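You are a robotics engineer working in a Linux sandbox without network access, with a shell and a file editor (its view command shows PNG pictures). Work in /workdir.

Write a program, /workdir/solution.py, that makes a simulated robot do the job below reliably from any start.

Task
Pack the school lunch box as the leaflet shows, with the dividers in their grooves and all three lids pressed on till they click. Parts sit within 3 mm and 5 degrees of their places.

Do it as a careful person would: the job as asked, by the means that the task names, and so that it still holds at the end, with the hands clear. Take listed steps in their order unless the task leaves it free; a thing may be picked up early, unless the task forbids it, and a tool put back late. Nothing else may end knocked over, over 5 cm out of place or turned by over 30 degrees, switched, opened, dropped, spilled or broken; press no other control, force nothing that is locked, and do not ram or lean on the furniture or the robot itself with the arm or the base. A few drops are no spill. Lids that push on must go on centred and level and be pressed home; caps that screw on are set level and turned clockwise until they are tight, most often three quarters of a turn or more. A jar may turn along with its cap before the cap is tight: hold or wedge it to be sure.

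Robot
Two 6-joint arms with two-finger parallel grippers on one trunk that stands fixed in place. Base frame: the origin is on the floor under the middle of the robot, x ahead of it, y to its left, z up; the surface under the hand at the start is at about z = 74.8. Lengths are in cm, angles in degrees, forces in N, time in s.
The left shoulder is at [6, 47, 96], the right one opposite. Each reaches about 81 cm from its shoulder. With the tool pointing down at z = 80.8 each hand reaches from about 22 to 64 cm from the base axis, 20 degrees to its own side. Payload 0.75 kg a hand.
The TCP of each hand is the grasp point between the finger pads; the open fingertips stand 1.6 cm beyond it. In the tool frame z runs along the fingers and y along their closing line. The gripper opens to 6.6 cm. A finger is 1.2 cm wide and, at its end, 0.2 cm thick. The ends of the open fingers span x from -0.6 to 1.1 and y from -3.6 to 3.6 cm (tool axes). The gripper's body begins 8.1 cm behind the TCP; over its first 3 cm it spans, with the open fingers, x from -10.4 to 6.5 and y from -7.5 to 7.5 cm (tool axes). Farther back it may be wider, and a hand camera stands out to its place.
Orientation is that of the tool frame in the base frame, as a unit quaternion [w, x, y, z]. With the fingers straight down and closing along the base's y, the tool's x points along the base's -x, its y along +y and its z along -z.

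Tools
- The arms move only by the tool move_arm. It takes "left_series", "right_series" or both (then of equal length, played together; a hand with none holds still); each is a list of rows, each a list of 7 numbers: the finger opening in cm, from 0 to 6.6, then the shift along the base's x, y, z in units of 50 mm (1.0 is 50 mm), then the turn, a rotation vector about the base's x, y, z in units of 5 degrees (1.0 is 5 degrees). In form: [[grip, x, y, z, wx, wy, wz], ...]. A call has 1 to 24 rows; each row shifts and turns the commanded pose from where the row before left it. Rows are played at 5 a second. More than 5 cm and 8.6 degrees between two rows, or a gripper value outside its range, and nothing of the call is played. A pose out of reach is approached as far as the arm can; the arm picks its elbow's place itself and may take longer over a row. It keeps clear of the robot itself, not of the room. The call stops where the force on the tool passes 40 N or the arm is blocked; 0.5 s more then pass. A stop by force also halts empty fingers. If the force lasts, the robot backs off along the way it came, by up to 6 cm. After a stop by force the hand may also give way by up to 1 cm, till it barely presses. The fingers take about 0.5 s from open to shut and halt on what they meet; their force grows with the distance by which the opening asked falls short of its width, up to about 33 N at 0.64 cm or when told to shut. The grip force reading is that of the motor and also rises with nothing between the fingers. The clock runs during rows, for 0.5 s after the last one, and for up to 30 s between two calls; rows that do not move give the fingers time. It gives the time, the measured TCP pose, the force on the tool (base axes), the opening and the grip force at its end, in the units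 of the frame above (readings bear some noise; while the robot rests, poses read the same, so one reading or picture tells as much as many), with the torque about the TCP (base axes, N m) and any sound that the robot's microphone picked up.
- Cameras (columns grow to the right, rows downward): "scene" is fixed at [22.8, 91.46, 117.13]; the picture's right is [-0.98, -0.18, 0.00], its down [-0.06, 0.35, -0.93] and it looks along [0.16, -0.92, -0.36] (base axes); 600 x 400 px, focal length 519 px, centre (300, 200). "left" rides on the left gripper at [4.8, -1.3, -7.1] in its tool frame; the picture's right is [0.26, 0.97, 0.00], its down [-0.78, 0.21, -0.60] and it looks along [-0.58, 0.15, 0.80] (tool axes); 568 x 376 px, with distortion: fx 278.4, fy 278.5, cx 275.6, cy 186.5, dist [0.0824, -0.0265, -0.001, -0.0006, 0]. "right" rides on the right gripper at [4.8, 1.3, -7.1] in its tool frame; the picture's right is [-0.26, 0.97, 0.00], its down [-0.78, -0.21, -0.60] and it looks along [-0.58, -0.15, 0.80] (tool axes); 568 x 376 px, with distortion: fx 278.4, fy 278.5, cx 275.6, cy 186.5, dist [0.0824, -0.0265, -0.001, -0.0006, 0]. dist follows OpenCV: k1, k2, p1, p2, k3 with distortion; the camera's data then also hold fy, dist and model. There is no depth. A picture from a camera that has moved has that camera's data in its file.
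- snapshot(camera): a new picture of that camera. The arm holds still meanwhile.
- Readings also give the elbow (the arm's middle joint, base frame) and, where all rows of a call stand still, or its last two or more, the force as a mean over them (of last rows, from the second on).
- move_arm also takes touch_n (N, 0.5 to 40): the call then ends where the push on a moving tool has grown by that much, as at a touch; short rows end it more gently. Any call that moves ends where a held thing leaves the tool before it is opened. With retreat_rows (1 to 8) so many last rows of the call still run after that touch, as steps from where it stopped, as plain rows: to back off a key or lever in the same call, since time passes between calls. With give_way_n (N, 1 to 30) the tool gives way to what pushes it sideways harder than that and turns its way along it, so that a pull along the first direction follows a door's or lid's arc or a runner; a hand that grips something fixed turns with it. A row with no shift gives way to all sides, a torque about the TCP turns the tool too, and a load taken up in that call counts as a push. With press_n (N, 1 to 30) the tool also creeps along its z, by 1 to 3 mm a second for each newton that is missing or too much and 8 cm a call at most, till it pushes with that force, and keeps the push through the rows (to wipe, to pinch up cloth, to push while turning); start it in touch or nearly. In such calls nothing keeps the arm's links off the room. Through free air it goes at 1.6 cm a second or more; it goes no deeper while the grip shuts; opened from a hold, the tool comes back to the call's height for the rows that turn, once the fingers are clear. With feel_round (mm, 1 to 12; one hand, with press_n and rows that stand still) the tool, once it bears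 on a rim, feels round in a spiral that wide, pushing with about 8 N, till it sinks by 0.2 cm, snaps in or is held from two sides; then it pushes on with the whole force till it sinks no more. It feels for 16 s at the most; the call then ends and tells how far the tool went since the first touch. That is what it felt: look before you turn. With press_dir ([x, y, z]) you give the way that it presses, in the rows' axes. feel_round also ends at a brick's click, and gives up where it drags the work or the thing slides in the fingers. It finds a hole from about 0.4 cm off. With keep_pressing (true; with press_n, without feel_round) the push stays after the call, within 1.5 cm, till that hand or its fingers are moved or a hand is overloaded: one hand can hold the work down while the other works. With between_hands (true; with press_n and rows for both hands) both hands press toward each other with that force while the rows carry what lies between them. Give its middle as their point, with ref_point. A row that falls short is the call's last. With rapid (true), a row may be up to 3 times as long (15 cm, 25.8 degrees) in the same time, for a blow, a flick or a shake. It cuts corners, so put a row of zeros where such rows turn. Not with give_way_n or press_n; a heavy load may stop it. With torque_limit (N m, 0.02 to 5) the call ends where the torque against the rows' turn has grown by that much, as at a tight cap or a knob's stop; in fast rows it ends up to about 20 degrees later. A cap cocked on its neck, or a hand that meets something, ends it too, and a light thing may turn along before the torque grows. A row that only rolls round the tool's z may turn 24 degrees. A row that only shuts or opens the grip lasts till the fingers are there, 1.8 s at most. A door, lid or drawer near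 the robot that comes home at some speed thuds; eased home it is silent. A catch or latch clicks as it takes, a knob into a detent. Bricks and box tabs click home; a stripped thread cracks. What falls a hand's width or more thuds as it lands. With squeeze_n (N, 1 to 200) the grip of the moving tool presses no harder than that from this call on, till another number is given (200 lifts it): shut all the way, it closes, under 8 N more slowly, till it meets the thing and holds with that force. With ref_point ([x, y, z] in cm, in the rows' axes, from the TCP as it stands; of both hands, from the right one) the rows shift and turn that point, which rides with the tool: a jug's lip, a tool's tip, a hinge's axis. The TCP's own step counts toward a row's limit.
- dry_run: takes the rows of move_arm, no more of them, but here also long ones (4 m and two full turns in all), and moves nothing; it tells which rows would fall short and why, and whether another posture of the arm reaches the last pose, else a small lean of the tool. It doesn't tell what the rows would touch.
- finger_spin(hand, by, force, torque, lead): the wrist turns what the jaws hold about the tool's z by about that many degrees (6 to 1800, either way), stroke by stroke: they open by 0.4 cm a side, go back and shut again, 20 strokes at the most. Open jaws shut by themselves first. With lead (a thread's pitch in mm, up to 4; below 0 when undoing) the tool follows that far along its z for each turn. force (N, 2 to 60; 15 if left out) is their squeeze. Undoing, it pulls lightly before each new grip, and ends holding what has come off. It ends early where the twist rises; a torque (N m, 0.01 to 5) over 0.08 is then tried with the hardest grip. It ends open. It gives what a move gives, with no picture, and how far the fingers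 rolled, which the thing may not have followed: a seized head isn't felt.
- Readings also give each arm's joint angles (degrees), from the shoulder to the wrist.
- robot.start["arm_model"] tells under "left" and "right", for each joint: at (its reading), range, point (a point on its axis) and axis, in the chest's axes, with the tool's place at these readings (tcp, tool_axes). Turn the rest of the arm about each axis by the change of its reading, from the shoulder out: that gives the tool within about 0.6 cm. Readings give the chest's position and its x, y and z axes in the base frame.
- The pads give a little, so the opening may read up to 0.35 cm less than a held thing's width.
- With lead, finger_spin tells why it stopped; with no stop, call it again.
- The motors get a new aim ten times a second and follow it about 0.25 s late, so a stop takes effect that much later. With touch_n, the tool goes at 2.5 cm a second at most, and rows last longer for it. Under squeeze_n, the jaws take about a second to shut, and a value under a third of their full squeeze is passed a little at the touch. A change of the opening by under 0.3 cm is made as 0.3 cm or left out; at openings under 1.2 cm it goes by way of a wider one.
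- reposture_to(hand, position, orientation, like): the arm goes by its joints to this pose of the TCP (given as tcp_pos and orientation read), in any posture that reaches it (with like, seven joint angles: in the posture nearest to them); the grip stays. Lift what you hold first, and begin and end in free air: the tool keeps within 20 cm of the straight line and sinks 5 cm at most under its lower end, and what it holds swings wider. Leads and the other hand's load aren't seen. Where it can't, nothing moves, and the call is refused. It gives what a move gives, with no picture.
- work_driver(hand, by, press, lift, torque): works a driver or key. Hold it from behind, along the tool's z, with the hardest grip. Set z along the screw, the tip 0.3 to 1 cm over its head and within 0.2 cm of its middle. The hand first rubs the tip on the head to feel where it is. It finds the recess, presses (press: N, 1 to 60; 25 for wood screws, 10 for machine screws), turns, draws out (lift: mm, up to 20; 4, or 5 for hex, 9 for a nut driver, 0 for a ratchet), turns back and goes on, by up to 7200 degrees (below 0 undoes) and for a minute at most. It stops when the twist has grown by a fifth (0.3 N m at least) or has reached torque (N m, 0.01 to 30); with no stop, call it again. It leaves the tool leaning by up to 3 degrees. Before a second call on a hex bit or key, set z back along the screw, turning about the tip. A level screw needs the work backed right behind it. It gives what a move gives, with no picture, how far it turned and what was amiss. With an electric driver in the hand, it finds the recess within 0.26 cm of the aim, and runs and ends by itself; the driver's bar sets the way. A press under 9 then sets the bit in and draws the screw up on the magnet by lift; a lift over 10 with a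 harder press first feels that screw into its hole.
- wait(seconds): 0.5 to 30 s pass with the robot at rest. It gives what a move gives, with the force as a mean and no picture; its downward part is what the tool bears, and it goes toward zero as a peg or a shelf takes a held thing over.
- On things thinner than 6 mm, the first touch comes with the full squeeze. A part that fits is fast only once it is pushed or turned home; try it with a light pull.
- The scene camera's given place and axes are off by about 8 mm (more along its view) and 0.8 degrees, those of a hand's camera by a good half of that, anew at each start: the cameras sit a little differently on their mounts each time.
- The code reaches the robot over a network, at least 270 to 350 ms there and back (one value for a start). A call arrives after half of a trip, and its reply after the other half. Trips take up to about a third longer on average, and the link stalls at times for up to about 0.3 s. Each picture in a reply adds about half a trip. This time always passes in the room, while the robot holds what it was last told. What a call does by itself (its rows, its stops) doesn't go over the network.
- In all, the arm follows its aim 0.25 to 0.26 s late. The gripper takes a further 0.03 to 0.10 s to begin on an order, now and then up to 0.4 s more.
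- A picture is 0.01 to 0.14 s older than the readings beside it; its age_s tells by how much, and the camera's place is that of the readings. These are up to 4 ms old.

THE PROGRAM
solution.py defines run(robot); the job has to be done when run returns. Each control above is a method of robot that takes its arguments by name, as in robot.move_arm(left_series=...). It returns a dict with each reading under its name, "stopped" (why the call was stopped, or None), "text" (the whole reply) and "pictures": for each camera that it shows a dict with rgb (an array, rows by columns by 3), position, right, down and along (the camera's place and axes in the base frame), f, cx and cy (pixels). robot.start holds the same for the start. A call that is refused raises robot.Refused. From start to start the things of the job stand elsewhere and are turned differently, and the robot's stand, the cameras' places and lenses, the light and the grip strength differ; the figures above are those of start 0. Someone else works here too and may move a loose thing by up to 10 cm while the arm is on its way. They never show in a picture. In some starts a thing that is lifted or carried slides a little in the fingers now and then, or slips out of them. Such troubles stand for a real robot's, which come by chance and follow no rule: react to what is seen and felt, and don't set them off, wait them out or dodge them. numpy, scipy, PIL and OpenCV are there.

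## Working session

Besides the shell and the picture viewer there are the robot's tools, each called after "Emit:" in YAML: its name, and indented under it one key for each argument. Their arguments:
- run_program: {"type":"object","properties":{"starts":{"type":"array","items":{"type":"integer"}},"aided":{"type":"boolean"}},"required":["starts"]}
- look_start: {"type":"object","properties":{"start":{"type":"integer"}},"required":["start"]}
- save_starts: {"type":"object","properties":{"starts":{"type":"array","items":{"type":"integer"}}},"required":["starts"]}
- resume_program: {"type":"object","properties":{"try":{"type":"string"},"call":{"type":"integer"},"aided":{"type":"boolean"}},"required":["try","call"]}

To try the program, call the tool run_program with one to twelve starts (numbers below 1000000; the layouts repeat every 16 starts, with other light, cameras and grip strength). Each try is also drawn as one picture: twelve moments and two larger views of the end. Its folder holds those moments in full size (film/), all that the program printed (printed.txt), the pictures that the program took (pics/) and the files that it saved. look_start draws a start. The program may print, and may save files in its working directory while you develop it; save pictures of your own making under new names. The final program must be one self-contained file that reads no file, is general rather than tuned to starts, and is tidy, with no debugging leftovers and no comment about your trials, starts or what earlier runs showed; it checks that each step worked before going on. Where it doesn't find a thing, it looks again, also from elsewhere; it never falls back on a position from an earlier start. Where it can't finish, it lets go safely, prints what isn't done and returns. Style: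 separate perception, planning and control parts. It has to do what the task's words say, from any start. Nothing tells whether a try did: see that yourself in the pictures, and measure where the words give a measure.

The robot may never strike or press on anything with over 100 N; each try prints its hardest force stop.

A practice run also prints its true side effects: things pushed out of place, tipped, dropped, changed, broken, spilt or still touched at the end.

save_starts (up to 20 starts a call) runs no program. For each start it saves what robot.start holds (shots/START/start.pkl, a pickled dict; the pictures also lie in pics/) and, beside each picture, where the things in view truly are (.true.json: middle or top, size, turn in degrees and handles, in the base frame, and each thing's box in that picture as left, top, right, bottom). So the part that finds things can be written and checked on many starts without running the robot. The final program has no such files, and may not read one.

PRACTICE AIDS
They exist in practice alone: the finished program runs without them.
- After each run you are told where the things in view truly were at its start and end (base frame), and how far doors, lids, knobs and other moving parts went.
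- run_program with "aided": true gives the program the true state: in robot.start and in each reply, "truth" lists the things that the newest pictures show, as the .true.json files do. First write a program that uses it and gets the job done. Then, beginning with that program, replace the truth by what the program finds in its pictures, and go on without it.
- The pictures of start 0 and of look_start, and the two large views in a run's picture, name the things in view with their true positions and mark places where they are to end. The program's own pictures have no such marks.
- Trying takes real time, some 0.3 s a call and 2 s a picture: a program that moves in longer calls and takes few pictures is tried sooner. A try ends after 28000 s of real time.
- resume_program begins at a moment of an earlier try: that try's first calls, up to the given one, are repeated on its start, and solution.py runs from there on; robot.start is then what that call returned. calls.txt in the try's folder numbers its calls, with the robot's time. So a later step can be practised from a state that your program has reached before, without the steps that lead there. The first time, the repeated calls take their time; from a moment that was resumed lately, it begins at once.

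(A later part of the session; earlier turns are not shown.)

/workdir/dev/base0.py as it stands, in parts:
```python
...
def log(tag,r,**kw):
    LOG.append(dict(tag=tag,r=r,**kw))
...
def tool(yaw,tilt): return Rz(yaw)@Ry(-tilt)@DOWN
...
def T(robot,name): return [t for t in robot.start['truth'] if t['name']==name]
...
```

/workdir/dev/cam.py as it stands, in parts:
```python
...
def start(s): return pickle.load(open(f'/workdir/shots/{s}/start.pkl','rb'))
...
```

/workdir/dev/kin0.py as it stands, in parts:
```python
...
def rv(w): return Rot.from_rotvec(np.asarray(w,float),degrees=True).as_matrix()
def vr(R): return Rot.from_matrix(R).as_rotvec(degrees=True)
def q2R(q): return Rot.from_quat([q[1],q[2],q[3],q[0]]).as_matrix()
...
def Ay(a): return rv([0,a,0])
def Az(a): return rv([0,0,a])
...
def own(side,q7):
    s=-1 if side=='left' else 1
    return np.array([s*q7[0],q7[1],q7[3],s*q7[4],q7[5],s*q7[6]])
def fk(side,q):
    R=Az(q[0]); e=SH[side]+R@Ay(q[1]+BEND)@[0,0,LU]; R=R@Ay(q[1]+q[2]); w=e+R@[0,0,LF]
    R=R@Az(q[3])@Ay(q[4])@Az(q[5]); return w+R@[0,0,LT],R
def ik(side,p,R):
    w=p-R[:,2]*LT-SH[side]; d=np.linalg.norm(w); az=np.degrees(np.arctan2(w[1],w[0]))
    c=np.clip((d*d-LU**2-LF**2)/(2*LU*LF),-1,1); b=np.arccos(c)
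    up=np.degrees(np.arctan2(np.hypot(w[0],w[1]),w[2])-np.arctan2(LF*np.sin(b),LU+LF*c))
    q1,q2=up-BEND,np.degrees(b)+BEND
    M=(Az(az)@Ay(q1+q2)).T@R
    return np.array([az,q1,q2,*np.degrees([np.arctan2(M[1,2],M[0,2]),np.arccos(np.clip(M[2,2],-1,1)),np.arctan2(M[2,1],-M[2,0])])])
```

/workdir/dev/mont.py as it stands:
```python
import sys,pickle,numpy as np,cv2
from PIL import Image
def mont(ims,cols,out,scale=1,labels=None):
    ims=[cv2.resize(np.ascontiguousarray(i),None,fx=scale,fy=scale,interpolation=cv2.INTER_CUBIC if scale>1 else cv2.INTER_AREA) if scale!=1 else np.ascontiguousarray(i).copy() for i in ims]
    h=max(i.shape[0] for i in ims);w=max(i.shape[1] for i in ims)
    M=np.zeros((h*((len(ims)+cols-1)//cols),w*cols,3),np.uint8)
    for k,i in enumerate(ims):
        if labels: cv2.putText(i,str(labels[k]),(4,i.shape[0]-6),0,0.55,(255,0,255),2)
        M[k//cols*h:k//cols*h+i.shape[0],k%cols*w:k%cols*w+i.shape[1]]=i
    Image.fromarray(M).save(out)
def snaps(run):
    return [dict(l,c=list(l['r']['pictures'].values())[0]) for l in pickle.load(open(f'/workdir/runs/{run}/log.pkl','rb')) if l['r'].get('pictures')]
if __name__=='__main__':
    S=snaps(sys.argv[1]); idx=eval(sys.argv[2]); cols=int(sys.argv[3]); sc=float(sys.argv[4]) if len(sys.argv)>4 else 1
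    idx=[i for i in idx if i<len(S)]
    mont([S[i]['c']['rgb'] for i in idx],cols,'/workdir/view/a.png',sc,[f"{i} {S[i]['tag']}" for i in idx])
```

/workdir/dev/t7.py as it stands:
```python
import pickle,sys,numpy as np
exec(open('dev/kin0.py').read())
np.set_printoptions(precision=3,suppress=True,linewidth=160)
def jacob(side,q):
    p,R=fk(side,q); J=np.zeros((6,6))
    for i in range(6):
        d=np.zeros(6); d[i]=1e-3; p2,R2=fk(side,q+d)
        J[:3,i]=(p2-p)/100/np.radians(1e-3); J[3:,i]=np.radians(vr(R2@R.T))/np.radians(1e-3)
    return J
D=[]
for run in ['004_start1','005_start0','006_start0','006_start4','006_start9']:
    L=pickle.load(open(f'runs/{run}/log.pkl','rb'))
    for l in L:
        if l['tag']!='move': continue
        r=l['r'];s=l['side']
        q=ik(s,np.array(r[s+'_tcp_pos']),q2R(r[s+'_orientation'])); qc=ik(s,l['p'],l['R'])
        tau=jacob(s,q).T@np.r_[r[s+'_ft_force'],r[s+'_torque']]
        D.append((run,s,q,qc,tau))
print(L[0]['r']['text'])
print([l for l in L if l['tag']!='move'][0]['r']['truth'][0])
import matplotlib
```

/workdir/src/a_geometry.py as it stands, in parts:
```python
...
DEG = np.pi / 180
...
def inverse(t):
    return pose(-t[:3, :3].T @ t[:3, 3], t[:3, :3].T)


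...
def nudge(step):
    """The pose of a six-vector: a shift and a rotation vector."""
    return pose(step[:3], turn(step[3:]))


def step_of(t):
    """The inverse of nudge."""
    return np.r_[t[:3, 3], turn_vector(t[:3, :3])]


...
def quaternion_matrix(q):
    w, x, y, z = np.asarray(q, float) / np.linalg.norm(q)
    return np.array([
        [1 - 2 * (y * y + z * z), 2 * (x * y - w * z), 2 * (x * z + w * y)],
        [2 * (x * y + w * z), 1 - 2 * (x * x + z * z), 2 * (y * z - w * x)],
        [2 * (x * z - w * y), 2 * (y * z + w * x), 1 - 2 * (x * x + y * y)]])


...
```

```bash
cd /workdir && sed -i "s/'005_start0',//; s/^import matplotlib//" dev/t7.py && cat >> dev/t7.py <<'EOF'
for run in sorted({d[0] for d in D}):
  for s in ('left','right'):
    E=[d for d in D if d[0]==run and d[1]==s]
    if len(E)<6: continue
    Q=np.array([d[2] for d in E]);e=np.array([(d[3]-d[2]+180)%360-180 for d in E]);tau=np.array([d[4] for d in E])
    print(run,s,len(E))
    for j in range(6):
        q=np.radians(Q)
        A=np.c_[e[:,j],np.ones(len(E))]
        c,res,_,_=np.linalg.lstsq(A,tau[:,j],rcond=None)
        r=tau[:,j]-A@c
        print('  j',j,'K Nm/deg',c[0].round(3),'centre deg',(-c[1]/c[0]).round(2),'res deg',(r.std()/abs(c[0])).round(3),'tau range',tau[:,j].min().round(2),tau[:,j].max().round(2))
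EOF
python3 dev/t7.py; ls runs/005_start0; cat runs/005_start0/printed.txt | head -50
```

```text
t: 1.7
left_tcp_pos: [35.34, 1.56, 96.38]
left_orientation: [-0.004, 0.001, 1.0, 0.005]
left_ft_force: [9.1, -13.5, 5.9]
left_torque: [0.29, 0.22, 0.0]
left_gripper_width: 6.6
left_finger_force: 0.0
left_joint angles: [57.1, 41.8, 0.0, 44.4, 0.1, 94.6, 57.0]
left_elbow: [19.3, 26.5, 114.39]
right_tcp_pos: [27.91, -35.79, 103.25]
right_orientation: [-0.004, -0.001, 1.0, -0.003]
right_ft_force: [9.1, 5.7, 5.4]
right_torque: [-0.24, 0.27, -0.02]
right_gripper_width: 6.6
right_finger_force: 0.0
right_joint angles: [27.2, -20.7, 0.0, 116.4, -0.1, 84.9, 27.0]
right_elbow: [1.5, -49.29, 126.2]
right joints allow a turn about the tool's z of: [140.0, -200.0]
chest position: [0.01, 0.0, 96.0]
chest axes: [[1.0, 0.0, 0.0], [0.0, 1.0, 0.0], [0.0, 0.0, 1.0]]
{'name': 'teal lunch box', 'centre': [46.2, -6.2, 77.1], 'size': [22.4, 16.4, 4.6], 'yaw': -90.0, 'tilt': 0, 'foot_top_z': [74.8, 79.4]}
004_start1 left 23
  j 0 K Nm/deg -0.542 centre deg -0.36 res deg 0.66 tau range -0.61 0.91
  j 1 K Nm/deg 0.058 centre deg -11.58 res deg 20.425 tau range -2.76 2.95
  j 2 K Nm/deg -3.689 centre deg -0.46 res deg 0.853 tau range -5.06 5.81
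  j 3 K Nm/deg -0.044 centre deg 1.16 res deg 4.18 tau range -0.28 0.34
  j 4 K Nm/deg 0.591 centre deg -0.31 res deg 4.44 tau range -4.05 4.5
  j 5 K Nm/deg 0.026 centre deg -0.07 res deg 1.97 tau range -0.1 0.13
004_start1 right 11
  j 0 K Nm/deg -1.575 centre deg 0.23 res deg 0.288 tau range -1.14 0.56
  j 1 K Nm/deg 0.618 centre deg -0.89 res deg 1.064 tau range -0.61 2.3
  j 2 K Nm/deg -5.099 centre deg -0.25 res deg 0.333 tau range -5.32 6.4
  j 3 K Nm/deg 0.094 centre deg -1.76 res deg 1.607 tau range -0.24 0.28
  j 4 K Nm/deg 4.406 centre deg -0.27 res deg 0.321 tau range -3.39 4.15
  j 5 K Nm/deg -0.0 centre deg 12.69 res deg 122.105 tau range -0.07 0.05
006_start0 left 25
  j 0 K Nm/deg 0.366 centre deg -0.82 res deg 1.571 tau range -0.84 1.95
  j 1 K Nm/deg -0.148 centre deg 1.33 res deg 11.356 tau range -2.56 4.1
  j 2 K Nm/deg -2.565 centre deg -0.21 res deg 1.123 tau range -5.51 6.21
  j 3 K Nm/deg 0.096 centre deg 1.22 res deg 1.839 tau range -0.41 0.34
  j 4 K Nm/deg 0.987 centre deg -1.08 res deg 2.098 tau range -3.66 4.16
  j 5 K Nm/deg -0.036 centre deg -0.46 res deg 0.863 tau range -0.08 0.12
006_start0 right 25
  j 0 K Nm/deg -1.586 centre deg 0.07 res deg 0.705 tau range -2.21 2.33
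  j 1 K Nm/deg 0.593 centre deg -2.27 res deg 3.426 tau range -3.27 4.4
  j 2 K Nm/deg -3.137 centre deg 0.41 res deg 1.473 tau range -6.78 7.45
  j 3 K Nm/deg 0.046 centre deg -0.93 res deg 6.611 tau range -0.56 0.64
  j 4 K Nm/deg 1.681 centre deg -0.68 res deg 2.278 tau range -5.38 5.58
  j 5 K Nm/deg 0.003 centre deg 0.12 res deg 12.692 tau range -0.08 0.05
006_start4 left 25
  j 0 K Nm/deg 0.016 centre deg 2.89 res deg 35.447 tau range -0.94 1.51
  j 1 K Nm/deg -0.325 centre deg 1.1 res deg 5.813 tau range -2.84 4.44
  j 2 K Nm/deg -1.287 centre deg 0.72 res deg 3.051 tau range -5.9 6.2
  j 3 K Nm/deg 0.048 centre deg 3.04 res deg 5.385 tau range -0.58 0.54
  j 4 K Nm/deg 0.368 centre deg -2.79 res deg 6.908 tau range -3.96 4.29
  j 5 K Nm/deg -0.014 centre deg -0.07 res deg 2.617 tau range -0.05 0.1
006_start4 right 25
  j 0 K Nm/deg -1.428 centre deg 0.13 res deg 0.735 tau range -2.54 2.02
  j 1 K Nm/deg 0.625 centre deg -1.75 res deg 2.732 tau range -2.85 4.18
  j 2 K Nm/deg -2.553 centre deg -0.41 res deg 1.754 tau range -5.98 6.55
  j 3 K Nm/deg 0.045 centre deg -0.04 res deg 6.161 tau range -0.54 0.5
  j 4 K Nm/deg 0.904 centre deg -0.55 res deg 3.935 tau range -4.6 4.91
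  j 5 K Nm/deg -0.013 centre deg 0.17 res deg 2.038 tau range -0.05 0.06
006_start9 left 25
  j 0 K Nm/deg 0.512 centre deg -0.4 res deg 1.105 tau range -0.85 1.48
  j 1 K Nm/deg 0.81 centre deg -1.82 res deg 2.472 tau range -3.28 3.73
  j 2 K Nm/deg -2.135 centre deg 1.35 res deg 2.361 tau range -6.96 7.38
  j 3 K Nm/deg 0.128 centre deg 1.51 res deg 2.159 tau range -0.53 0.41
  j 4 K Nm/deg 1.351 centre deg -1.68 res deg 2.613 tau range -5.62 5.42
  j 5 K Nm/deg 0.005 centre deg -1.09 res deg 10.229 tau range -0.11 0.12
006_start9 right 25
  j 0 K Nm/deg 0.101 centre deg -0.52 res deg 7.806 tau range -1.74 1.73
  j 1 K Nm/deg 1.179 centre deg -0.69 res deg 0.883 tau range -2.42 2.72
  j 2 K Nm/deg -2.092 centre deg -0.76 res deg 2.15 tau range -6.45 6.5
  j 3 K Nm/deg 0.025 centre deg 0.83 res deg 7.785 tau range -0.46 0.31
  j 4 K Nm/deg 1.46 centre deg 0.13 res deg 2.186 tau range -4.82 4.66
  j 5 K Nm/deg -0.007 centre deg -0.07 res deg 5.401 tau range -0.07 0.12
calls.txt
film
film.png
pics
printed.txt
solution.py
left t 1.9 cmd [ 40.  10.  94.] err [-0.15  0.18  0.54] [-0.89 -0.17 -0.23] F [2.4, -2.7, 6.4] g 6.61 None []
left t 3.3 cmd [ 40.  10.  86.] err [-0.2   0.24  0.55] [-0.89 -0.4  -0.23] F [2.9, -2.8, 6.2] g 6.61 None []
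0 3.3 cmd [ 0.  0.  0.] at [-0.2   0.24  0.55] [-0.89 -0.4  -0.23] eq [ 0.1  -1.56  1.63 -0.16 -1.09  0.17] F [2.9, -2.8, 6.2]
[-52.08  30.01  87.1   14.54  54.43 -59.69]
wait 6.1 cmd [ 0.  0.  0.] at [-0.26  0.26  0.4 ] [-0.77 -0.29 -0.33] eq [ 0.07 -1.44  1.72 -0.17 -1.14  0.23] F [2.5, -0.3, 6.0]
wait 9.0 cmd [ 0.  0.  0.] at [-0.28  0.28  0.32] [-0.65 -0.29 -0.32] eq [ 0.03 -1.37  1.76 -0.07 -1.15  0.13] F [1.1, 1.2, 4.9]
zero 10.8 cmd [ 0.  0.  0.] at [-0.3   0.28  0.27] [-0.65 -0.17 -0.32] eq [ 0.05 -1.31  1.75 -0.19 -1.14  0.21] F [0.2, 0.3, 3.8]
zero 12.7 cmd [ 0.  0.  0.] at [-0.34  0.3   0.25] [-0.54 -0.17 -0.3 ] eq [-0.   -1.31  1.79 -0.1  -1.07  0.11] F [-0.7, 1.4, 3.6]
step 13.7 cmd [ 0.25  0.    0.  ] at [-0.27  0.33  0.15] [-0.44 -0.17 -0.17] eq [-0.19 -1.39  2.15  0.06 -1.19 -0.31] F [-10.6, 12.6, -0.1]
step 14.8 cmd [ 0.5  0.   0. ] at [-0.07  0.35  0.1 ] [-0.44 -0.17 -0.17] eq [-0.21 -1.43  2.34  0.09 -1.32 -0.39] F [-11.1, 13.5, 0.2]
step 15.8 cmd [ 0.75  0.    0.  ] at [ 0.21  0.28  0.06] [-0.44 -0.17 -0.17] eq [-0.23 -1.28  2.16  0.08 -1.29 -0.4 ] F [-10.5, 12.3, 0.5]
step 17.0 cmd [ 0.5  0.   0. ] at [ 0.24  0.27  0.07] [-0.44 -0.29 -0.17] eq [-0.01 -1.    1.67  0.13 -1.19 -0.17] F [-7.9, 9.6, 1.4]
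step 18.0 cmd [ 0.25  0.    0.  ] at [ 0.19  0.22  0.05] [-0.44 -0.29 -0.17] eq [ 0.14 -0.7   1.19  0.07 -1.05  0.05] F [3.2, -4.7, 3.3]
step 19.1 cmd [ 0.  0.  0.] at [-0.07  0.31 -0.16] [-0.2   0.05 -0.26] eq [ 0.25 -0.46  1.13 -0.14 -0.91  0.38] F [5.3, -5.8, 1.7]
step 20.2 cmd [-0.25  0.    0.  ] at [-0.39  0.37 -0.4 ] [ 0.14  0.18 -0.21] eq [ 0.18 -0.2   1.17  0.01 -0.82  0.21] F [6.8, -7.4, 2.5]
step 21.2 cmd [-0.5  0.   0. ] at [-0.78  0.39 -0.63] [ 0.37  0.41 -0.18] eq [ 0.07  0.01  1.26 -0.02 -0.78  0.09] F [8.7, -10.0, -1.4]
step 22.3 cmd [-0.75  0.    0.  ] at [-1.    0.36 -0.75] [ 0.5   0.52 -0.28] eq [ 0.09  0.27  1.05 -0.08 -0.68  0.26] F [9.3, -11.7, 0.2]
step 23.4 cmd [-0.5  0.   0. ] at [-1.01  0.36 -0.75] [ 0.5   0.52 -0.28] eq [-0.17  0.01  1.52 -0.   -0.82 -0.07] F [-0.9, 1.6, -1.8]
step 24.4 cmd [-0.25  0.    0.  ] at [-0.87  0.41 -0.69] [ 0.5   0.52 -0.28] eq [-0.23 -0.23  1.81  0.02 -0.85 -0.16] F [-6.3, 7.4, -2.3]
step 25.4 cmd [ 0.  0.  0.] at [-0.54  0.35 -0.46] [ 0.16  0.18 -0.33] eq [-0.22 -0.54  1.91  0.13 -1.12 -0.21] F [-6.8, 7.8, -3.1]
step 26.5 cmd [ 0.    0.25  0.  ] at [-0.38  0.46 -0.42] [ 0.14  0.18 -0.21] eq [-0.17 -0.21  1.25  0.08 -0.8  -0.18] F [4.5, -6.4, 1.7]
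step 27.7 cmd [ 0.   0.5  0. ] at [-0.34  0.66 -0.54] [ 0.24  0.3  -0.08] eq [-0.17  0.1   0.94  0.04 -0.63 -0.25] F [6.8, -10.9, 0.7]
step 28.8 cmd [ 0.    0.75  0.  ] at [-0.35  0.9  -0.76] [ 0.47  0.41 -0.05] eq [-0.21  0.44  0.79  0.11 -0.57 -0.34] F [7.8, -11.2, -0.7]
step 29.8 cmd [ 0.   0.5  0. ] at [-0.37  1.01 -0.83] [ 0.6   0.52 -0.15] eq [ 0.06  0.09  1.55  0.08 -0.87 -0.02] F [0.3, 1.4, -2.9]
step 30.8 cmd [ 0.    0.25  0.  ] at [-0.3   0.84 -0.71] [ 0.37  0.3  -0.18] eq [ 0.17 -0.23  1.89  0.16 -1.22  0.01] F [-5.4, 8.0, -3.1]
step 31.9 cmd [ 0.  0.  0.] at [-0.31  0.53 -0.42] [ 0.16  0.18 -0.33] eq [ 0.14 -0.58  1.89  0.07 -1.15  0.19] F [-7.1, 11.6, -3.3]
step 33.0 cmd [ 0.   -0.25  0.  ] at [-0.18  0.21 -0.07] [-0.18 -0.06 -0.37] eq [ 0.22 -0.9   1.73  0.01 -1.13  0.35] F [-10.0, 13.1, -0.6]
step 34.0 cmd [ 0.  -0.5  0. ] at [-0.18  0.02  0.11] [-0.3  -0.29 -0.39] eq [ 0.22 -1.26  2.03  0.17 -1.28  0.25] F [-9.9, 13.8, -0.8]
step 35.1 cmd [ 0.   -0.75  0.  ] at [-0.2  -0.3   0.09] [-0.3  -0.29 -0.39] eq [ 0.15 -1.17  1.93  0.18 -1.24  0.18] F [-9.2, 15.1, 1.2]
step 36.1 cmd [ 0.  -0.5  0. ] at [-0.2  -0.31  0.09] [-0.41 -0.29 -0.4 ] eq [-0.02 -0.87  1.39  0.09 -1.08  0.1 ] F [0.8, -0.4, 2.3]
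step 37.1 cmd [ 0.   -0.25  0.  ] at [-0.3  -0.09 -0.12] [-0.07 -0.06 -0.36] eq [-0.15 -0.52  1.18  0.11 -0.78 -0.02] F [4.0, -8.0, 2.6]
step 38.3 cmd [ 0.  0.  0.] at [-0.24  0.12 -0.29] [ 0.03  0.07 -0.23] eq [-0.11 -0.15  0.88  0.06 -0.67 -0.06] F [5.3, -8.0, 1.6]
step 39.3 cmd [ 0.    0.    0.25] at [-0.25  0.13 -0.31] [ 0.14  0.07 -0.21] eq [-0.14  0.11  0.99  0.2  -0.93 -0.24] F [4.0, -6.1, -1.1]
step 40.4 cmd [ 0.   0.   0.5] at [-0.32  0.21 -0.32] [ 0.26  0.3  -0.2 ] eq [-0.11  0.27  1.22  0.09 -1.11 -0.2 ] F [2.5, -5.0, -3.2]
step 41.4 cmd [ 0.    0.    0.75] at [-0.42  0.36 -0.33] [ 0.6   0.52 -0.15] eq [-0.11  0.41  1.49  0.13 -1.09 -0.27] F [2.2, -3.8, -5.2]
step 42.5 cmd [ 0.   0.   0.5] at [-0.41  0.36 -0.3 ] [ 0.6   0.52 -0.15] eq [-0.1   0.18  1.3   0.06 -0.68 -0.13] F [2.2, -2.0, -2.2]
step 43.6 cmd [ 0.    0.    0.25] at [-0.34  0.26 -0.28] [ 0.37  0.41 -0.18] eq [-0.08  0.02  1.03 -0.04 -0.52  0.  ] F [2.4, -3.2, -0.1]
step 44.7 cmd [ 0.  0.  0.] at [-0.31  0.18 -0.28] [ 0.16  0.18 -0.33] eq [-0.12 -0.24  0.98  0.   -0.54  0.08] F [2.2, -4.5, 1.0]
step 45.7 cmd [ 0.    0.   -0.25] at [-0.22  0.08 -0.28] [-0.18 -0.06 -0.37] eq [-0.1  -0.46  0.88 -0.01 -0.65  0.13] F [3.7, -4.2, 3.4]
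step 46.8 cmd [ 0.   0.  -0.5] at [-0.19  0.05 -0.32] [-0.3  -0.06 -0.39] eq [-0.06 -0.62  0.73 -0.15 -0.45  0.3 ] F [4.5, -5.3, 4.6]
step 47.8 cmd [ 0.    0.   -0.75] at [-0.23  0.09 -0.44] [-0.41 -0.17 -0.4 ] eq [-0.08 -0.92  0.99 -0.1  -0.57  0.25] F [2.7, -5.4, 4.0]
step 48.9 cmd [ 0.   0.  -0.5] at [-0.23  0.11 -0.47] [-0.41 -0.17 -0.4 ] eq [-0.06 -0.69  1.19 -0.02 -0.99  0.13] F [2.7, -4.0, 2.0]
step 49.9 cmd [ 0.    0.   -0.25] at [-0.22  0.11 -0.48] [-0.41 -0.06 -0.4 ] eq [-0.02 -0.42  1.25 -0.09 -1.26  0.15] F [2.3, -2.4, 1.4]
step 51.0 cmd [ 0.  0.  0.] at [-0.31  0.24 -0.51] [ 0.04  0.05 -0.34] eq [-0.09 -0.2   1.44  0.16 -1.19 -0.09] F [1.8, -0.8, -0.8]
away 52.4 cmd [-3.45 -0.71  3.18] at [-3.54 -0.38  1.85] [ 0.74  0.64 -0.36] eq [ 0.21  1.    1.03 -0.04 -1.16  0.34] F [10.5, -15.4, -4.5]
back 53.8 cmd [ 0.  0.  0.] at [-0.55  0.38  0.11] [-0.08 -0.06 -0.24] eq [-0.23 -1.27  2.    0.15 -0.81 -0.24] F [-10.5, 11.1, 2.1]
corr 54.9 cmd [ 0.55 -0.38 -0.11] at [ 0.09 -0.11 -0.13] [-0.34 -0.17 -0.04] eq [-0.19 -1.14  2.1   0.15 -1.42 -0.29] F [-11.2, 13.0, 0.6]
corr 56.1 cmd [ 0.46 -0.27  0.02] at [ 0.07  0.09 -0.09] [ 0.24  0.07 -0.08] eq [-0.09 -0.99  2.01  0.2  -1.29 -0.09] F [-9.7, 12.9, -1.2]
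corr 57.1 cmd [ 0.39 -0.36  0.11] at [ 0.08  0.05 -0.07] [ 0.23  0.07  0.03] eq [-0.01 -0.79  1.79  0.25 -1.06 -0.02] F [-10.0, 12.4, -0.7]
corr 58.2 cmd [ 0.31 -0.41  0.18] at [ 0.05 -0.02 -0.07] [-0.01  0.18  0.11] eq [ 0.08 -0.59  1.55  0.05 -0.93  0.08] F [-1.1, 0.1, 2.1]
```

```bash
cd /workdir && cat > dev/t8.py <<'EOF'
import pickle,sys,numpy as np
exec(open('dev/kin0.py').read())
np.set_printoptions(precision=2,suppress=True,linewidth=160)
D=[]
for run in ['004_start1','006_start0','006_start4','006_start9']:
    L=pickle.load(open(f'runs/{run}/log.pkl','rb')); last={}
    for l in L:
        if l['tag']!='move': continue
        r=l['r'];s=l['side']
        q=ik(s,np.array(r[s+'_tcp_pos']),q2R(r[s+'_orientation'])); qc=ik(s,l['p'],l['R'])
        if s in last:
            p0,R0=last[s]; w=vr(l['R']@R0.T); d=l['p']-p0
            n=max(np.linalg.norm(d)/4.5,np.linalg.norm(w)/8,1); f=min(1,1.5/n)
            dq=qc-ik(s,l['p']-d*f,rv(-w*f)@l['R'])
            D.append((run,s,q,qc,dq,R0,l['R']))
        last[s]=(l['p'],l['R'])
def feats(s,q):
    p,R=fk(s,q); u=np.array([np.cos(np.radians(q[0])),np.sin(np.radians(q[0])),0]); n=np.array([-u[1],u[0],0])
    a3=(Az(q[0])@Ay(q[1]+q[2]))[:,2]; a4=(Az(q[0])@Ay(q[1]+q[2])@Az(q[3]))[:,1]
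    tz=np.cross(R[:,2],[0,0,-1]); tx=np.cross(R[:,0],[0,0,-1])
    up=np.sin(np.radians(q[1]+11.3)); fo=np.sin(np.radians(q[1]+q[2]))
    return [[1],[1,up,fo,tz@n],[1,fo,tz@n,tx@n],[1,tz@a3,tx@a3],[1,tz@a4,tx@a4],[1,tx@R[:,2]]]
for j in range(6):
    print('joint',j)
    for run in sorted({d[0] for d in D}):
      for s in ('left','right'):
        E=[d for d in D if d[0]==run and d[1]==s and abs(d[4][j])>[.8,2.5,2,.8,1.2,1][j]]
        if len(E)<9: continue
        e=np.array([(d[2]-d[3]+180)[j]%360-180 for d in E])
        A=np.array([[-np.sign(d[4][j])]+feats(s,d[2])[j] for d in E])
        c=np.linalg.lstsq(A,e,rcond=None)[0]
        c0=np.linalg.lstsq(A[:,:2],e,rcond=None)[0]
        print('  ',run,s[0],len(E),c,'res',(e-A@c).std().round(2),' simple',c0,(e-A[:,:2]@c0).std().round(2))
EOF
python3 dev/t8.py; cat dev/t6.py | head -60
```

```text
joint 0
   004_start1 l 16 [0.17 0.23] res 0.32  simple [0.17 0.23] 0.32
   006_start0 l 23 [0.16 0.18] res 0.26  simple [0.16 0.18] 0.26
   006_start0 r 24 [ 0.16 -0.1 ] res 0.21  simple [ 0.16 -0.1 ] 0.21
   006_start4 l 23 [0.2  0.39] res 0.31  simple [0.2  0.39] 0.31
   006_start4 r 24 [ 0.13 -0.22] res 0.26  simple [ 0.13 -0.22] 0.26
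   006_start9 l 24 [0.16 0.47] res 0.15  simple [0.16 0.47] 0.15
   006_start9 r 24 [0.14 0.07] res 0.32  simple [0.14 0.07] 0.32
joint 1
   004_start1 l 11 [ 1.15 -3.01  2.23  2.22  0.56] res 0.19  simple [ 0.78 -0.15] 0.64
   006_start0 l 9 [  1.07  14.39   1.3  -14.75  -3.87] res 0.35  simple [1.1  0.21] 0.52
   006_start0 r 13 [ 1.34 -6.74 -0.03  7.31  1.  ] res 0.25  simple [1.31 0.59] 0.28
   006_start4 l 9 [ 1.34  3.66  2.01 -4.05 -2.16] res 0.4  simple [1.08 0.29] 0.59
   006_start4 r 13 [ 1.33 -4.74  1.29  4.45 -0.53] res 0.13  simple [1.25 0.37] 0.28
   006_start9 l 9 [  1.89 -15.08   3.46  14.38  -0.95] res 0.4  simple [1.21 0.7 ] 0.83
   006_start9 r 11 [ 1.1   3.28 -1.11 -2.56 -1.56] res 0.21  simple [ 1.13 -0.1 ] 0.25
joint 2
   004_start1 l 15 [ 0.35  1.47 -2.41 -2.1  -1.56] res 0.3  simple [0.44 0.55] 0.48
   006_start0 l 10 [  0.76 -10.04  12.15   4.5    2.32] res 0.37  simple [1.02 0.46] 0.64
   006_start0 r 22 [  0.56  13.77 -12.06  -2.15   2.18] res 0.59  simple [ 0.58 -0.02] 0.79
   006_start4 l 10 [ 0.54 -6.2   8.04  3.16  2.55] res 0.47  simple [ 0.76 -0.05] 0.71
   006_start4 r 22 [  0.53  12.14 -10.38  -0.23   1.51] res 0.73  simple [0.48 0.84] 0.86
   006_start9 l 16 [  1.01  26.6  -27.09   1.12   1.74] res 0.92  simple [ 0.83 -1.33] 1.17
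   006_start9 r 19 [ 0.47 -4.33  7.01  0.19  1.89] res 1.0  simple [0.68 1.3 ] 1.09
joint 3
   004_start1 l 15 [ 0.64 -0.74 -3.95  0.82] res 0.44  simple [ 0.34 -0.69] 0.7
   006_start0 l 15 [ 0.32 -0.87 -2.61  0.42] res 0.16  simple [ 0.07 -0.88] 0.57
   006_start0 r 23 [ 0.27  0.69 -1.42  0.48] res 0.28  simple [0.11 0.43] 0.58
   006_start4 l 15 [ 0.39 -1.15 -2.84  0.42] res 0.27  simple [ 0.12 -1.18] 0.64
   006_start4 r 23 [ 0.22  0.65 -1.65  0.43] res 0.22  simple [0.06 0.38] 0.58
   006_start9 l 23 [ 0.1  -1.51 -5.69 -1.91] res 0.26  simple [ 0.09 -1.46] 0.33
   006_start9 r 19 [ 0.23  0.45 -0.46  0.87] res 0.33  simple [0.08 0.11] 0.62
joint 4
   004_start1 l 15 [-0.09  1.9   3.39  2.47] res 0.47  simple [0.56 0.18] 0.8
   006_start0 l 17 [ 0.66 -1.5   0.05 -2.48] res 0.6  simple [0.62 0.18] 0.92
   006_start0 r 24 [ 0.16 -1.06  0.45 -1.93] res 0.61  simple [0.23 0.33] 0.76
   006_start4 l 17 [ 0.54 -1.86  1.12 -3.27] res 0.54  simple [0.54 0.51] 1.09
   006_start4 r 24 [ 0.16 -1.3  -0.55 -1.86] res 0.76  simple [ 0.2  -0.12] 0.88
   006_start9 l 17 [ 0.74  0.52 -5.27 -2.79] res 0.79  simple [0.55 1.74] 0.98
   006_start9 r 21 [ 0.2  -0.83  3.25  0.05] res 0.74  simple [ 0.3  -0.46] 0.79
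joint 5
   004_start1 l 19 [ 0.56  0.3  29.9 ] res 0.67  simple [0.36 0.52] 0.8
   006_start0 l 24 [ 0.33  0.21 21.72] res 0.4  simple [0.35 0.51] 0.49
   006_start0 r 24 [ 0.44 -0.3   8.69] res 0.32  simple [ 0.47 -0.35] 0.35
   006_start4 l 24 [ 0.37  0.39 18.45] res 0.59  simple [0.4  0.69] 0.64
   006_start4 r 24 [ 0.3  -0.28 14.21] res 0.33  simple [ 0.33 -0.35] 0.42
   006_start9 l 24 [  0.41   1.35 -17.02] res 0.54  simple [0.45 0.93] 0.56
   006_start9 r 24 [ 0.17 -0.   24.78] res 0.38  simple [0.2  0.11] 0.53
import sys; sys.path.insert(0,'/workdir/dev')
from core1 import *; from mont import *; import kin0
np.set_printoptions(precision=2,suppress=True,linewidth=200,sign=' ')
res=pickle.load(open('/workdir/view/res5.pkl','rb'))
def basis(r,names):
    side,q=r['side'],r['qq']; T0=pose(*kin0.fk(side,q)); cols=[]
    Jq=np.stack([step_of(inverse(T0)@pose(*kin0.fk(side,q+e*1e-3)))*1e3 for e in np.eye(6)],1)
    R=T0[:3,:3]; F=np.array(r['F'])
    for n in names:
        if n=='joint': cols.append(Jq)
        if n=='toolp': cols.append(np.eye(6)[:,:3])
        if n=='toolr': cols.append(np.eye(6)[:,3:])
        if n=='basep': cols.append(np.vstack([R.T,np.zeros((3,3))]))
        if n=='baser': cols.append(np.vstack([np.zeros((3,3)),R.T]))
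        if n=='jointr': cols.append(Jq*np.r_[0,0,0,1,1,1][:,None])
        if n=='grav':
            a=np.radians([q[1]+11.3,q[1]+q[2]]); hz=R[:,2]@kin0.Az(q[0])[:,0]
            cols.append(np.c_[Jq[:,1]*(np.sin(a[0])*1.5+np.sin(a[1])+hz*.3-1.5),Jq[:,2]*(np.sin(a[1])+hz*.3-1),Jq[:,4]*hz])
        if n=='fric':
            tau=(R@Jq[:3]).T@F; cols.append(Jq[:,:3]*np.tanh(tau[:3]/[1.5,4,2]))
    return np.hstack(cols)
for names in (['joint'],['joint','toolr'],['joint','toolp'],['joint','jointr'],['basep','baser'],['toolp','toolr'],['joint','toolp','toolr'],['joint','toolp','toolr','grav'],['joint','toolp','toolr','fric']):
    print(names); tot=[]
    for key in sorted({(r['run'],r['side']) for r in res}):
        Q=[r for r in res if (r['run'],r['side'])==key and r['f']['good']>100 and r['f']['good']>.8*r['f']['n']]
        A=[];y=[];Ls=[]
        for r in Q:
            true=r['B']@inverse(r['f']['T'])@r['tic']; z=step_of(inverse(r['tool'])@true)
            G=np.stack([step_of(inverse(r['f']['T'])@r['tic']@inverse(true@nudge(e*1e-3))@r['B'])*1e3 for e in np.eye(6)],1)
            C=np.linalg.inv(G.T@r['f']['H']@G+np.eye(6)*1e-3)*4+np.diag(np.r_[.04,.04,.04,.1,.1,.1]**2); L=np.linalg.inv(np.linalg.cholesky(C))
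            A.append(basis(r,names)); y.append(z); Ls.append(L)
        AA=np.vstack([L@a for L,a in zip(Ls,A)]); yy=np.concatenate([L@z for L,z in zip(Ls,y)])
        x=np.linalg.solve(AA.T@AA+np.eye(AA.shape[1])/4,AA.T@yy); e=np.array([z-a@x for a,z in zip(A,y)])
        chi=np.mean((yy-AA@x)**2); tot.append(chi)
        if len(names)>=3 or names==['joint','toolr']: print('  ',key[0][4:],key[1][0],len(Q),'%.2f'%chi,x,np.median(np.abs(e),0))
    print('   chi',np.array(tot))
```

```bash
cd /workdir && cat > dev/t9.py <<'EOF'
exec(open('dev/t8.py').read().split('for j in range(6):')[0])
from scipy.optimize import least_squares
thr=np.array([.8,2.5,2,.8,1.2,1])
for run in sorted({d[0] for d in D}):
  for s in ('left','right'):
    E=[d for d in D if d[0]==run and d[1]==s]
    if len(E)<12: continue
    r0=pickle.load(open(f'shots/{run.split("start")[1]}/start.pkl','rb')); R0=q2R(r0[s+'_orientation'])
    def res(x,mask=True):
        out=[]
        for d in E:
            p,R=fk(s,d[3]); qc=ik(s,p+x[:3],R@rv(x[3:6])); f=feats(s,d[2])
            sag=np.array([0,x[12]*f[1][1]+x[13]*f[1][2]+x[14]*f[1][3],x[15]*f[2][1]+x[16]*f[2][2],x[17]*f[3][1],x[18]*f[4][1],0])
            e=(d[2]-qc+180)%360-180+x[6:12]*np.sign(d[4])-sag
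            out.append(e*(np.abs(d[4])>thr))
        return np.array(out)
    for free in (12,19):
        f=least_squares(lambda x:np.r_[res(np.r_[x,np.zeros(19-free)]).ravel(),x[12:]*.1],np.zeros(free))
        e=res(np.r_[f.x,np.zeros(19-free)])
        print(run,s[0],'off',f.x[:6],'band',f.x[6:12],'sag',f.x[12:],'res',np.sqrt((e**2).sum(0)/(e!=0).sum(0)))
    print('     start rot',vr(R0.T@np.diag([-1,1,-1])),r0[s+'_tcp_pos'])
EOF
python3 dev/t9.py
```

```text
004_start1 l off [-0.01 -0.04  0.35  0.77 -0.61 -0.04] band [0.19 1.02 0.64 0.28 0.53 0.27] sag [] res [0.17 0.74 0.4  0.26 0.44 0.34]
004_start1 l off [ 0.07 -0.04  0.61  0.79 -0.88 -0.08] band [0.2  1.25 0.67 0.3  0.43 0.33] sag [ 1.81  0.07 -0.25  0.55  0.2  -0.03  0.63] res [0.17 0.12 0.26 0.19 0.29 0.35]
     start rot [ 0.46 -0.46 -0.11] [34.57, 23.63, 103.65]
006_start0 l off [-0.12 -0.07  0.18  0.98 -0.21  0.07] band [0.19 0.92 0.91 0.18 0.4  0.34] sag [] res [0.19 0.52 0.5  0.24 0.38 0.2 ]
006_start0 l off [-0.04 -0.13  0.44  1.   -0.48  0.01] band [0.19 1.31 0.89 0.23 0.49 0.34] sag [ 1.29  0.01 -0.1   0.71  0.9   0.06  0.28] res [0.15 0.15 0.23 0.2  0.27 0.19]
     start rot [ 0.57 -0.34 -0.11] [32.07, 15.08, 106.51]
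006_start0 r off [ 0.01  0.16  0.25 -0.72 -0.27 -0.13] band [0.17 1.06 0.7  0.19 0.28 0.48] sag [] res [0.16 0.75 0.5  0.32 0.4  0.25]
006_start0 r off [-0.08 -0.03  1.03 -0.82 -0.82 -0.09] band [0.22 1.39 0.66 0.28 0.35 0.53] sag [ 1.33  0.74  0.82  0.11 -0.45  0.43  0.11] res [0.12 0.19 0.3  0.2  0.2  0.21]
     start rot [-0.46 -0.46  0.11] [38.95, -15.09, 96.67]
006_start4 l off [ 0.   -0.06  0.37  1.22 -0.19 -0.03] band [0.23 0.87 0.6  0.22 0.28 0.37] sag [] res [0.2  0.58 0.42 0.26 0.31 0.28]
006_start4 l off [ 0.01 -0.04  0.62  1.23 -0.47 -0.07] band [0.24 1.32 0.52 0.26 0.33 0.38] sag [ 1.72  0.14 -0.83  0.48  0.1   0.21  1.02] res [0.16 0.11 0.21 0.22 0.12 0.27]
     start rot [ 0.57 -0.34 -0.11] [28.41, 5.92, 104.28]
006_start4 r off [ 0.04  0.01  0.08 -0.71 -0.31 -0.09] band [0.16 0.96 0.56 0.16 0.23 0.41] sag [] res [0.19 0.81 0.68 0.26 0.53 0.25]
006_start4 r off [ 0.17  0.15  0.71 -0.84 -1.09 -0.05] band [0.2  1.39 0.61 0.27 0.35 0.43] sag [ 1.8  -0.08 -0.79  1.06  0.91  1.11  0.19] res [0.13 0.19 0.43 0.18 0.32 0.21]
     start rot [-0.46 -0.34  0.  ] [30.76, -17.58, 108.87]
006_start9 l off [-0.03 -0.11  0.56  1.36  0.08  0.06] band [0.17 1.24 0.93 0.02 0.48 0.23] sag [] res [0.21 0.68 0.68 0.23 0.52 0.27]
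006_start9 l off [ 0.01 -0.13  1.41  1.23 -0.75  0.11] band [0.19 1.53 0.89 0.14 0.6  0.31] sag [ 1.51  0.15  1.1   0.89 -0.72  0.87 -0.62] res [0.12 0.16 0.6  0.18 0.4  0.26]
     start rot [ 0.69 -0.46 -0.11] [35.32, 1.57, 96.46]
006_start9 r off [-0.15 -0.1   0.18 -0.55 -0.42  0.2 ] band [0.18 0.88 0.76 0.2  0.34 0.38] sag [] res [0.22 0.78 0.8  0.38 0.44 0.3 ]
006_start9 r off [-0.68 -0.74  1.07 -0.46 -0.57  0.11] band [0.28 1.09 0.77 0.26 0.33 0.42] sag [ 1.86  1.51  2.41 -1.77  1.95 -0.51 -1.61] res [0.16 0.26 0.59 0.29 0.26 0.29]
     start rot [-0.34 -0.46  0.  ] [33.18, -25.53, 107.15]
```

```bash
cd /workdir && cat > src/b_kinematics.py <<'EOF'


# =============================================================================
# Kinematics
# =============================================================================
SIDES = ("left", "right")
SHOULDERS = {"left": np.array([6.0, 47.0, 96.0]), "right": np.array([6.0, -47.0, 96.0])}
UPPER_ARM, UPPER_ARM_BEND, FOREARM, HAND = 30.594, 11.31, 30.0, 19.99
JOINT_RANGES = np.array([[-175, 175], [-104, 70], [2, 178], [-175, 175], [-105, 126], [-175, 175]])
DOWN = np.diag([-1.0, 1.0, -1.0])
OPEN = 6.6


def about_y(angle):
    c, s = np.cos(angle * DEG), np.sin(angle * DEG)
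    return np.array([[c, 0, s], [0, 1, 0], [-s, 0, c]])


def about_z(angle):
    c, s = np.cos(angle * DEG), np.sin(angle * DEG)
    return np.array([[c, -s, 0], [s, c, 0], [0, 0, 1]])


def leaning(yaw, lean):
    """The tool pointing down, leaning forward about its level closing line."""
    return about_z(yaw) @ about_y(-lean) @ DOWN


def chain(side, joints):
    """The tool's pose, and each joint's point and axis."""
    waist = about_z(joints[0])
    forearm = waist @ about_y(joints[1] + joints[2])
    rolled = forearm @ about_z(joints[3])
    hand = rolled @ about_y(joints[4]) @ about_z(joints[5])
    shoulder = SHOULDERS[side]
    elbow = shoulder + (waist @ about_y(joints[1] + UPPER_ARM_BEND))[:, 2] * UPPER_ARM
    wrist = elbow + forearm[:, 2] * FOREARM
    points = np.array([shoulder, shoulder, elbow, wrist, wrist, wrist])
    axes = np.array([Z, waist[:, 1], waist[:, 1], forearm[:, 2], rolled[:, 1], hand[:, 2]])
    return pose(wrist + hand[:, 2] * HAND, hand), points, axes


def tool_at(side, joints):
    return chain(side, joints)[0]


def wrist_of(tool):
    return tool[:3, 3] - tool[:3, 2] * HAND


def stretch(side, tool):
    """The distance from shoulder to wrist."""
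    return np.linalg.norm(wrist_of(tool) - SHOULDERS[side])


def joints_for(side, tool):
    """The joint angles, elbow up, that put the tool at a pose."""
    x, y, z = wrist_of(tool) - SHOULDERS[side]
    cosine = (x * x + y * y + z * z - UPPER_ARM ** 2 - FOREARM ** 2) / (2 * UPPER_ARM * FOREARM)
    bend = np.arccos(np.clip(cosine, -1, 1))
    waist = np.arctan2(y, x) / DEG
    upper = (np.arctan2(np.hypot(x, y), z)
             - np.arctan2(FOREARM * np.sin(bend), UPPER_ARM + FOREARM * np.cos(bend))) / DEG
    rest = (about_z(waist) @ about_y(upper + bend / DEG)).T @ tool[:3, :3]
    return np.array([waist, upper - UPPER_ARM_BEND, bend / DEG + UPPER_ARM_BEND,
                     np.arctan2(rest[1, 2], rest[0, 2]) / DEG,
                     np.arccos(np.clip(rest[2, 2], -1, 1)) / DEG,
                     np.arctan2(rest[2, 1], -rest[2, 0]) / DEG])


def lever_arms(side, joints, point):
    """How far a point that rides with the tool moves for a degree of each joint."""
    _, points, axes = chain(side, joints)
    return np.cross(axes, point - points).T * DEG
EOF
cat > src/c_belief.py <<'EOF'


# =============================================================================
# Perception: what is believed about the arms and the things
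# =============================================================================
def carry_step(source, target):
    """The matrix that restates a small step of one pose as a step of another."""
    relative = inverse(target) @ source
    rotation = relative[:3, :3]
    result = np.zeros((6, 6))
    result[:3, :3] = result[3:, 3:] = rotation
    result[:3, 3:] = np.cross(relative[:3, 3], rotation.T).T * DEG
    return result


class Belief:
    """An extended Kalman filter over a tree of frames, six numbers to each."""

    def __init__(self):
        self.frames = []
        self.covariance = np.zeros((0, 0))

    def add(self, frame, sigmas):
        size = len(self.covariance)
        self.frames.append(frame)
        self.covariance = np.pad(self.covariance, (0, 6))
        self.covariance[size:, size:] = np.diag(np.square(sigmas))
        return slice(size, size + 6)

    def doubt(self, frame, sigmas):
        """The frame may have moved by about that much along and about its own axes."""
        self.covariance[frame.slot, frame.slot] += np.diag(np.square(sigmas))

    def fade(self, frame, keep, sigmas):
        """Let a frame's local pose decay toward none at all."""
        frame.local = nudge(keep * step_of(frame.local))
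        self.covariance[frame.slot] *= keep
        self.covariance[:, frame.slot] *= keep
        self.doubt(frame, np.sqrt(1 - keep ** 2) * np.asarray(sigmas))

    def attach(self, frame, parent):
        """From now on the frame rides with that parent; None is the room."""
        at = frame.pose
        rows = frame.sensitivity(at) - (parent.sensitivity(at) if parent else 0)
        self.covariance[frame.slot] = rows @ self.covariance
        self.covariance[:, frame.slot] = self.covariance @ rows.T
        frame.parent, frame.local = parent, inverse(parent.pose) @ at if parent else at

    def relative(self, frame, viewer):
        """How the state's errors move a frame as seen from another, or in the room."""
        at = frame.pose
        return frame.sensitivity(at) - (viewer.sensitivity(at) if viewer else 0)

    def spread(self, frame, viewer=None):
        rows = self.relative(frame, viewer)
        return rows @ self.covariance @ rows.T

    def surprise(self, rows, misfit, noise):
        return misfit @ np.linalg.solve(rows @ self.covariance @ rows.T + noise, misfit)

    def update(self, rows, misfit, noise):
        shared = self.covariance @ rows.T
        gain = np.linalg.solve(rows @ shared + noise, shared.T).T
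        step = gain @ misfit
        covariance = self.covariance - gain @ shared.T
        self.covariance = (covariance + covariance.T) / 2 + np.diag((0.03 * step) ** 2)
        for frame in self.frames:
            frame.correct(step[frame.slot])


class Frame:
    """An uncertain pose, relative to a parent frame or to the room."""

    def __init__(self, belief, parent, local, sigmas):
        self.belief, self.parent, self.local = belief, parent, local
        self.slot = belief.add(self, sigmas)

    @property
    def pose(self):
        return self.parent.pose @ self.local if self.parent else self.local

    def sensitivity(self, at):
        """How the state's errors move a pose that rides with this frame."""
        rows = self.parent.sensitivity(at) if self.parent else np.zeros((6, len(self.belief.covariance)))
        rows[:, self.slot] += carry_step(self.pose, at)
        return rows

    def correct(self, step):
        self.local = self.local @ nudge(step)


class Flange:
    """The frame at an arm's end: its joints' readings are off by unknown angles."""

    def __init__(self, belief, side):
        self.belief, self.side = belief, side
        self.readings, self.offsets = np.zeros(6), np.zeros(6)
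        self.slot = belief.add(self, [0.9, 0.7, 0.7, 2.5, 2.0, 4.0])

    @property
    def pose(self):
        return tool_at(self.side, self.readings + self.offsets)

    def sensitivity(self, at):
        _, points, axes = chain(self.side, self.readings + self.offsets)
        rows = np.zeros((6, len(self.belief.covariance)))
        rows[:3, self.slot] = at[:3, :3].T @ np.cross(axes, at[:3, 3] - points).T * DEG
        rows[3:, self.slot] = at[:3, :3].T @ axes.T
        return rows

    def correct(self, step):
        self.offsets = self.offsets + step


def camera_mount(side):
    """The hand camera's nominal pose in the tool frame."""
    sign = 1 if side == "left" else -1
    right, along = np.array([0.2565 * sign, 0.9665, 0.0]), np.array([-0.5762, 0.153 * sign, 0.8028])
    along /= np.linalg.norm(along)
    right = (right - along * (right @ along)) / np.linalg.norm(right)
    return pose([4.8, -1.3 * sign, -7.05], np.stack([right, np.cross(along, right), along], 1))


class Hand:
    """Where a hand's fingers and camera truly are, given its arm's readings."""
    FLEX = [0.07, 0.07, 0.07, 0.12, 0.12, 0.12]

    def __init__(self, belief, side):
        self.belief, self.side = belief, side
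        self.flange = Flange(belief, side)
        self.flex = Frame(belief, self.flange, np.eye(4), self.FLEX)
        self.tool = Frame(belief, self.flex, np.eye(4), [0.1, 0.1, 0.15, 0.2, 0.2, 0.2])
        self.camera = Frame(belief, self.tool, camera_mount(side), [0.35, 0.35, 0.5, 0.4, 0.4, 0.4])
        self.opening = OPEN
        self.held = None

    def read(self, tool):
        """Take in the tool's pose as the motors report it."""
        readings = joints_for(self.side, tool)
        travel = np.linalg.norm(readings - self.flange.readings)
        self.belief.fade(self.flex, np.exp(-travel / 60), self.FLEX)
        self.flange.readings = readings

    def readings_for(self, tool):
        """What the joints will read when the tool truly is at a pose."""
        flange = tool @ inverse(self.flex.local @ self.tool.local)
        return joints_for(self.side, flange) - self.flange.offsets
EOF
python3 - <<'EOF'
import pickle,numpy as np,sys
sys.path.insert(0,'/workdir/dev')
exec(open('/workdir/src/a_geometry.py').read()); exec(open('/workdir/src/b_kinematics.py').read()); exec(open('/workdir/src/c_belief.py').read())
np.set_printoptions(precision=3,suppress=True,linewidth=160)
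for s in range(0,16,3):
    r=pickle.load(open(f'/workdir/shots/{s}/start.pkl','rb'))
    for side in SIDES:
        c=r['pictures'][side]; T=pose(r[side+'_tcp_pos'],quaternion_matrix(r[side+'_orientation']))
        u,_,vt=np.linalg.svd(np.stack([c['right'],c['down'],c['along']],1)); G=pose(c['position'],u@vt)
        print(s,side,step_of(inverse(T)@G@inverse(camera_mount(side))))
print({k:v for k,v in c.items() if k!='rgb'})
EOF
```

```text
0 left [-0.08   0.107 -0.006  0.038  0.083 -0.005]
0 right [-0.003  0.038  0.077 -0.007  0.116 -0.042]
3 left [ 0.028  0.098 -0.034  0.026  0.109  0.009]
3 right [ 0.038 -0.021  0.013  0.083 -0.014 -0.005]
6 left [ 0.063  0.02  -0.019  0.031 -0.026  0.011]
6 right [ 0.037 -0.079  0.077  0.064 -0.006 -0.055]
9 left [ 0.081  0.032 -0.02  -0.082 -0.017  0.038]
9 right [ 0.037 -0.039  0.047  0.077 -0.15  -0.031]
12 left [-0.099 -0.035 -0.032 -0.073 -0.063  0.06 ]
12 right [-0.048 -0.02   0.034 -0.048 -0.069  0.077]
15 left [ 0.012  0.113 -0.03  -0.062 -0.021  0.   ]
15 right [ 0.017  0.004  0.055 -0.069 -0.108 -0.053]
{'position': array([ 36.1 , -34.21, 115.81]), 'right': array([ 0.254,  0.967, -0.005]), 'down': array([ 0.783, -0.202,  0.589]), 'along': array([ 0.569, -0.154, -0.808]), 'f': 278.4, 'cx': 275.6, 'cy': 186.5, 'fy': 278.5, 'dist': array([ 0.082, -0.026, -0.001, -0.001,  0.   ]), 'model': 'radial', 'age_s': 0.041}
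```

```bash
cd /workdir && python3 - <<'EOF'
import pickle,numpy as np,sys
sys.path.insert(0,'/workdir/dev')
exec(open('/workdir/src/a_geometry.py').read()); exec(open('/workdir/src/b_kinematics.py').read()); exec(open('/workdir/src/c_belief.py').read())
from mont import snaps
import kin0
np.set_printoptions(precision=3,suppress=True,linewidth=160)
S=snaps('006_start4')
for l in S[:14]:
    side=l['side'];c=l['c'];r=l['last']; T=pose(r[side+'_tcp_pos'],quaternion_matrix(r[side+'_orientation']))
    u,_,vt=np.linalg.svd(np.stack([c['right'],c['down'],c['along']],1)); G=pose(c['position'],u@vt)@inverse(camera_mount(side))
    qa=kin0.own(side,r[side+'_joint angles'])
    print(side,step_of(inverse(T)@G),joints_for(side,G)-joints_for(side,T),step_of(inverse(T)@tool_at(side,qa))[:3])
print(S[0]['r'].keys(), S[0]['r']['text'])
EOF
```

```text
left [-0.09   0.054  0.056  0.101 -0.16   0.001] [ 0.133  0.109 -0.083 -0.224 -0.202  0.301] [-0.02  -0.013  0.029]
left [-0.153  0.035 -0.097 -0.102  0.097 -0.365] [ 0.054  0.142 -0.522  0.031  0.497 -0.303] [-0.071 -0.061  0.013]
left [-0.056  0.146 -0.082  0.021  0.103  0.182] [ 0.119  0.263 -0.6    0.031  0.447  0.255] [-0.005  0.055 -0.   ]
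left [-0.066  0.047 -0.004  0.004  0.383 -0.064] [-0.045  0.47  -0.782  0.155  0.661 -0.121] [-0.03   0.017  0.003]
left [-0.068  0.049 -0.025  0.114  0.054  0.176] [ 0.053  0.27  -0.492 -0.081  0.319  0.229] [-0.01  -0.014  0.074]
left [-0.072  0.093  0.004  0.157  0.008 -0.109] [ 0.117  0.308 -0.499 -0.136  0.265  0.01 ] [-0.057  0.012  0.054]
left [-0.085  0.082  0.026  0.127 -0.156 -0.065] [ 0.113  0.189 -0.255 -0.214  0.013  0.123] [-0.018  0.014  0.048]
left [-0.014  0.114 -0.023  0.146 -0.19  -0.296] [ 0.275  0.02  -0.023 -0.422 -0.03   0.257] [-0.043  0.069  0.034]
left [-0.125  0.061 -0.057 -0.083  0.302 -0.018] [ 0.049  0.386 -0.724  0.081  0.641 -0.002] [-0.031 -0.035  0.032]
left [-0.046  0.075  0.15   0.208 -0.092  0.155] [ 0.149  0.291 -0.157 -0.357 -0.095  0.529] [-0.036  0.046  0.043]
left [ 0.073 -0.108  0.121  0.446  0.445  0.226] [-0.003  0.284 -0.254 -0.247  0.569  0.378] [-0.021  0.004  0.019]
left [-0.03   0.136 -0.     0.105 -0.019 -0.015] [ 0.201  0.154 -0.241 -0.184  0.155  0.273] [-0.004  0.035  0.041]
left [-0.063 -0.048 -0.005 -0.123  0.087 -0.056] [ 0.058  0.26  -0.517 -0.077  0.36   0.105] [ 0.045 -0.065  0.022]
left [-0.124  0.022 -0.079  0.058  0.311  0.111] [ 0.23   0.257 -0.632 -0.296  0.491  0.387] [-0.027 -0.052 -0.003]
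dict_keys(['stopped', 'text', 'taken', 'truth', 'pictures']) taken
```

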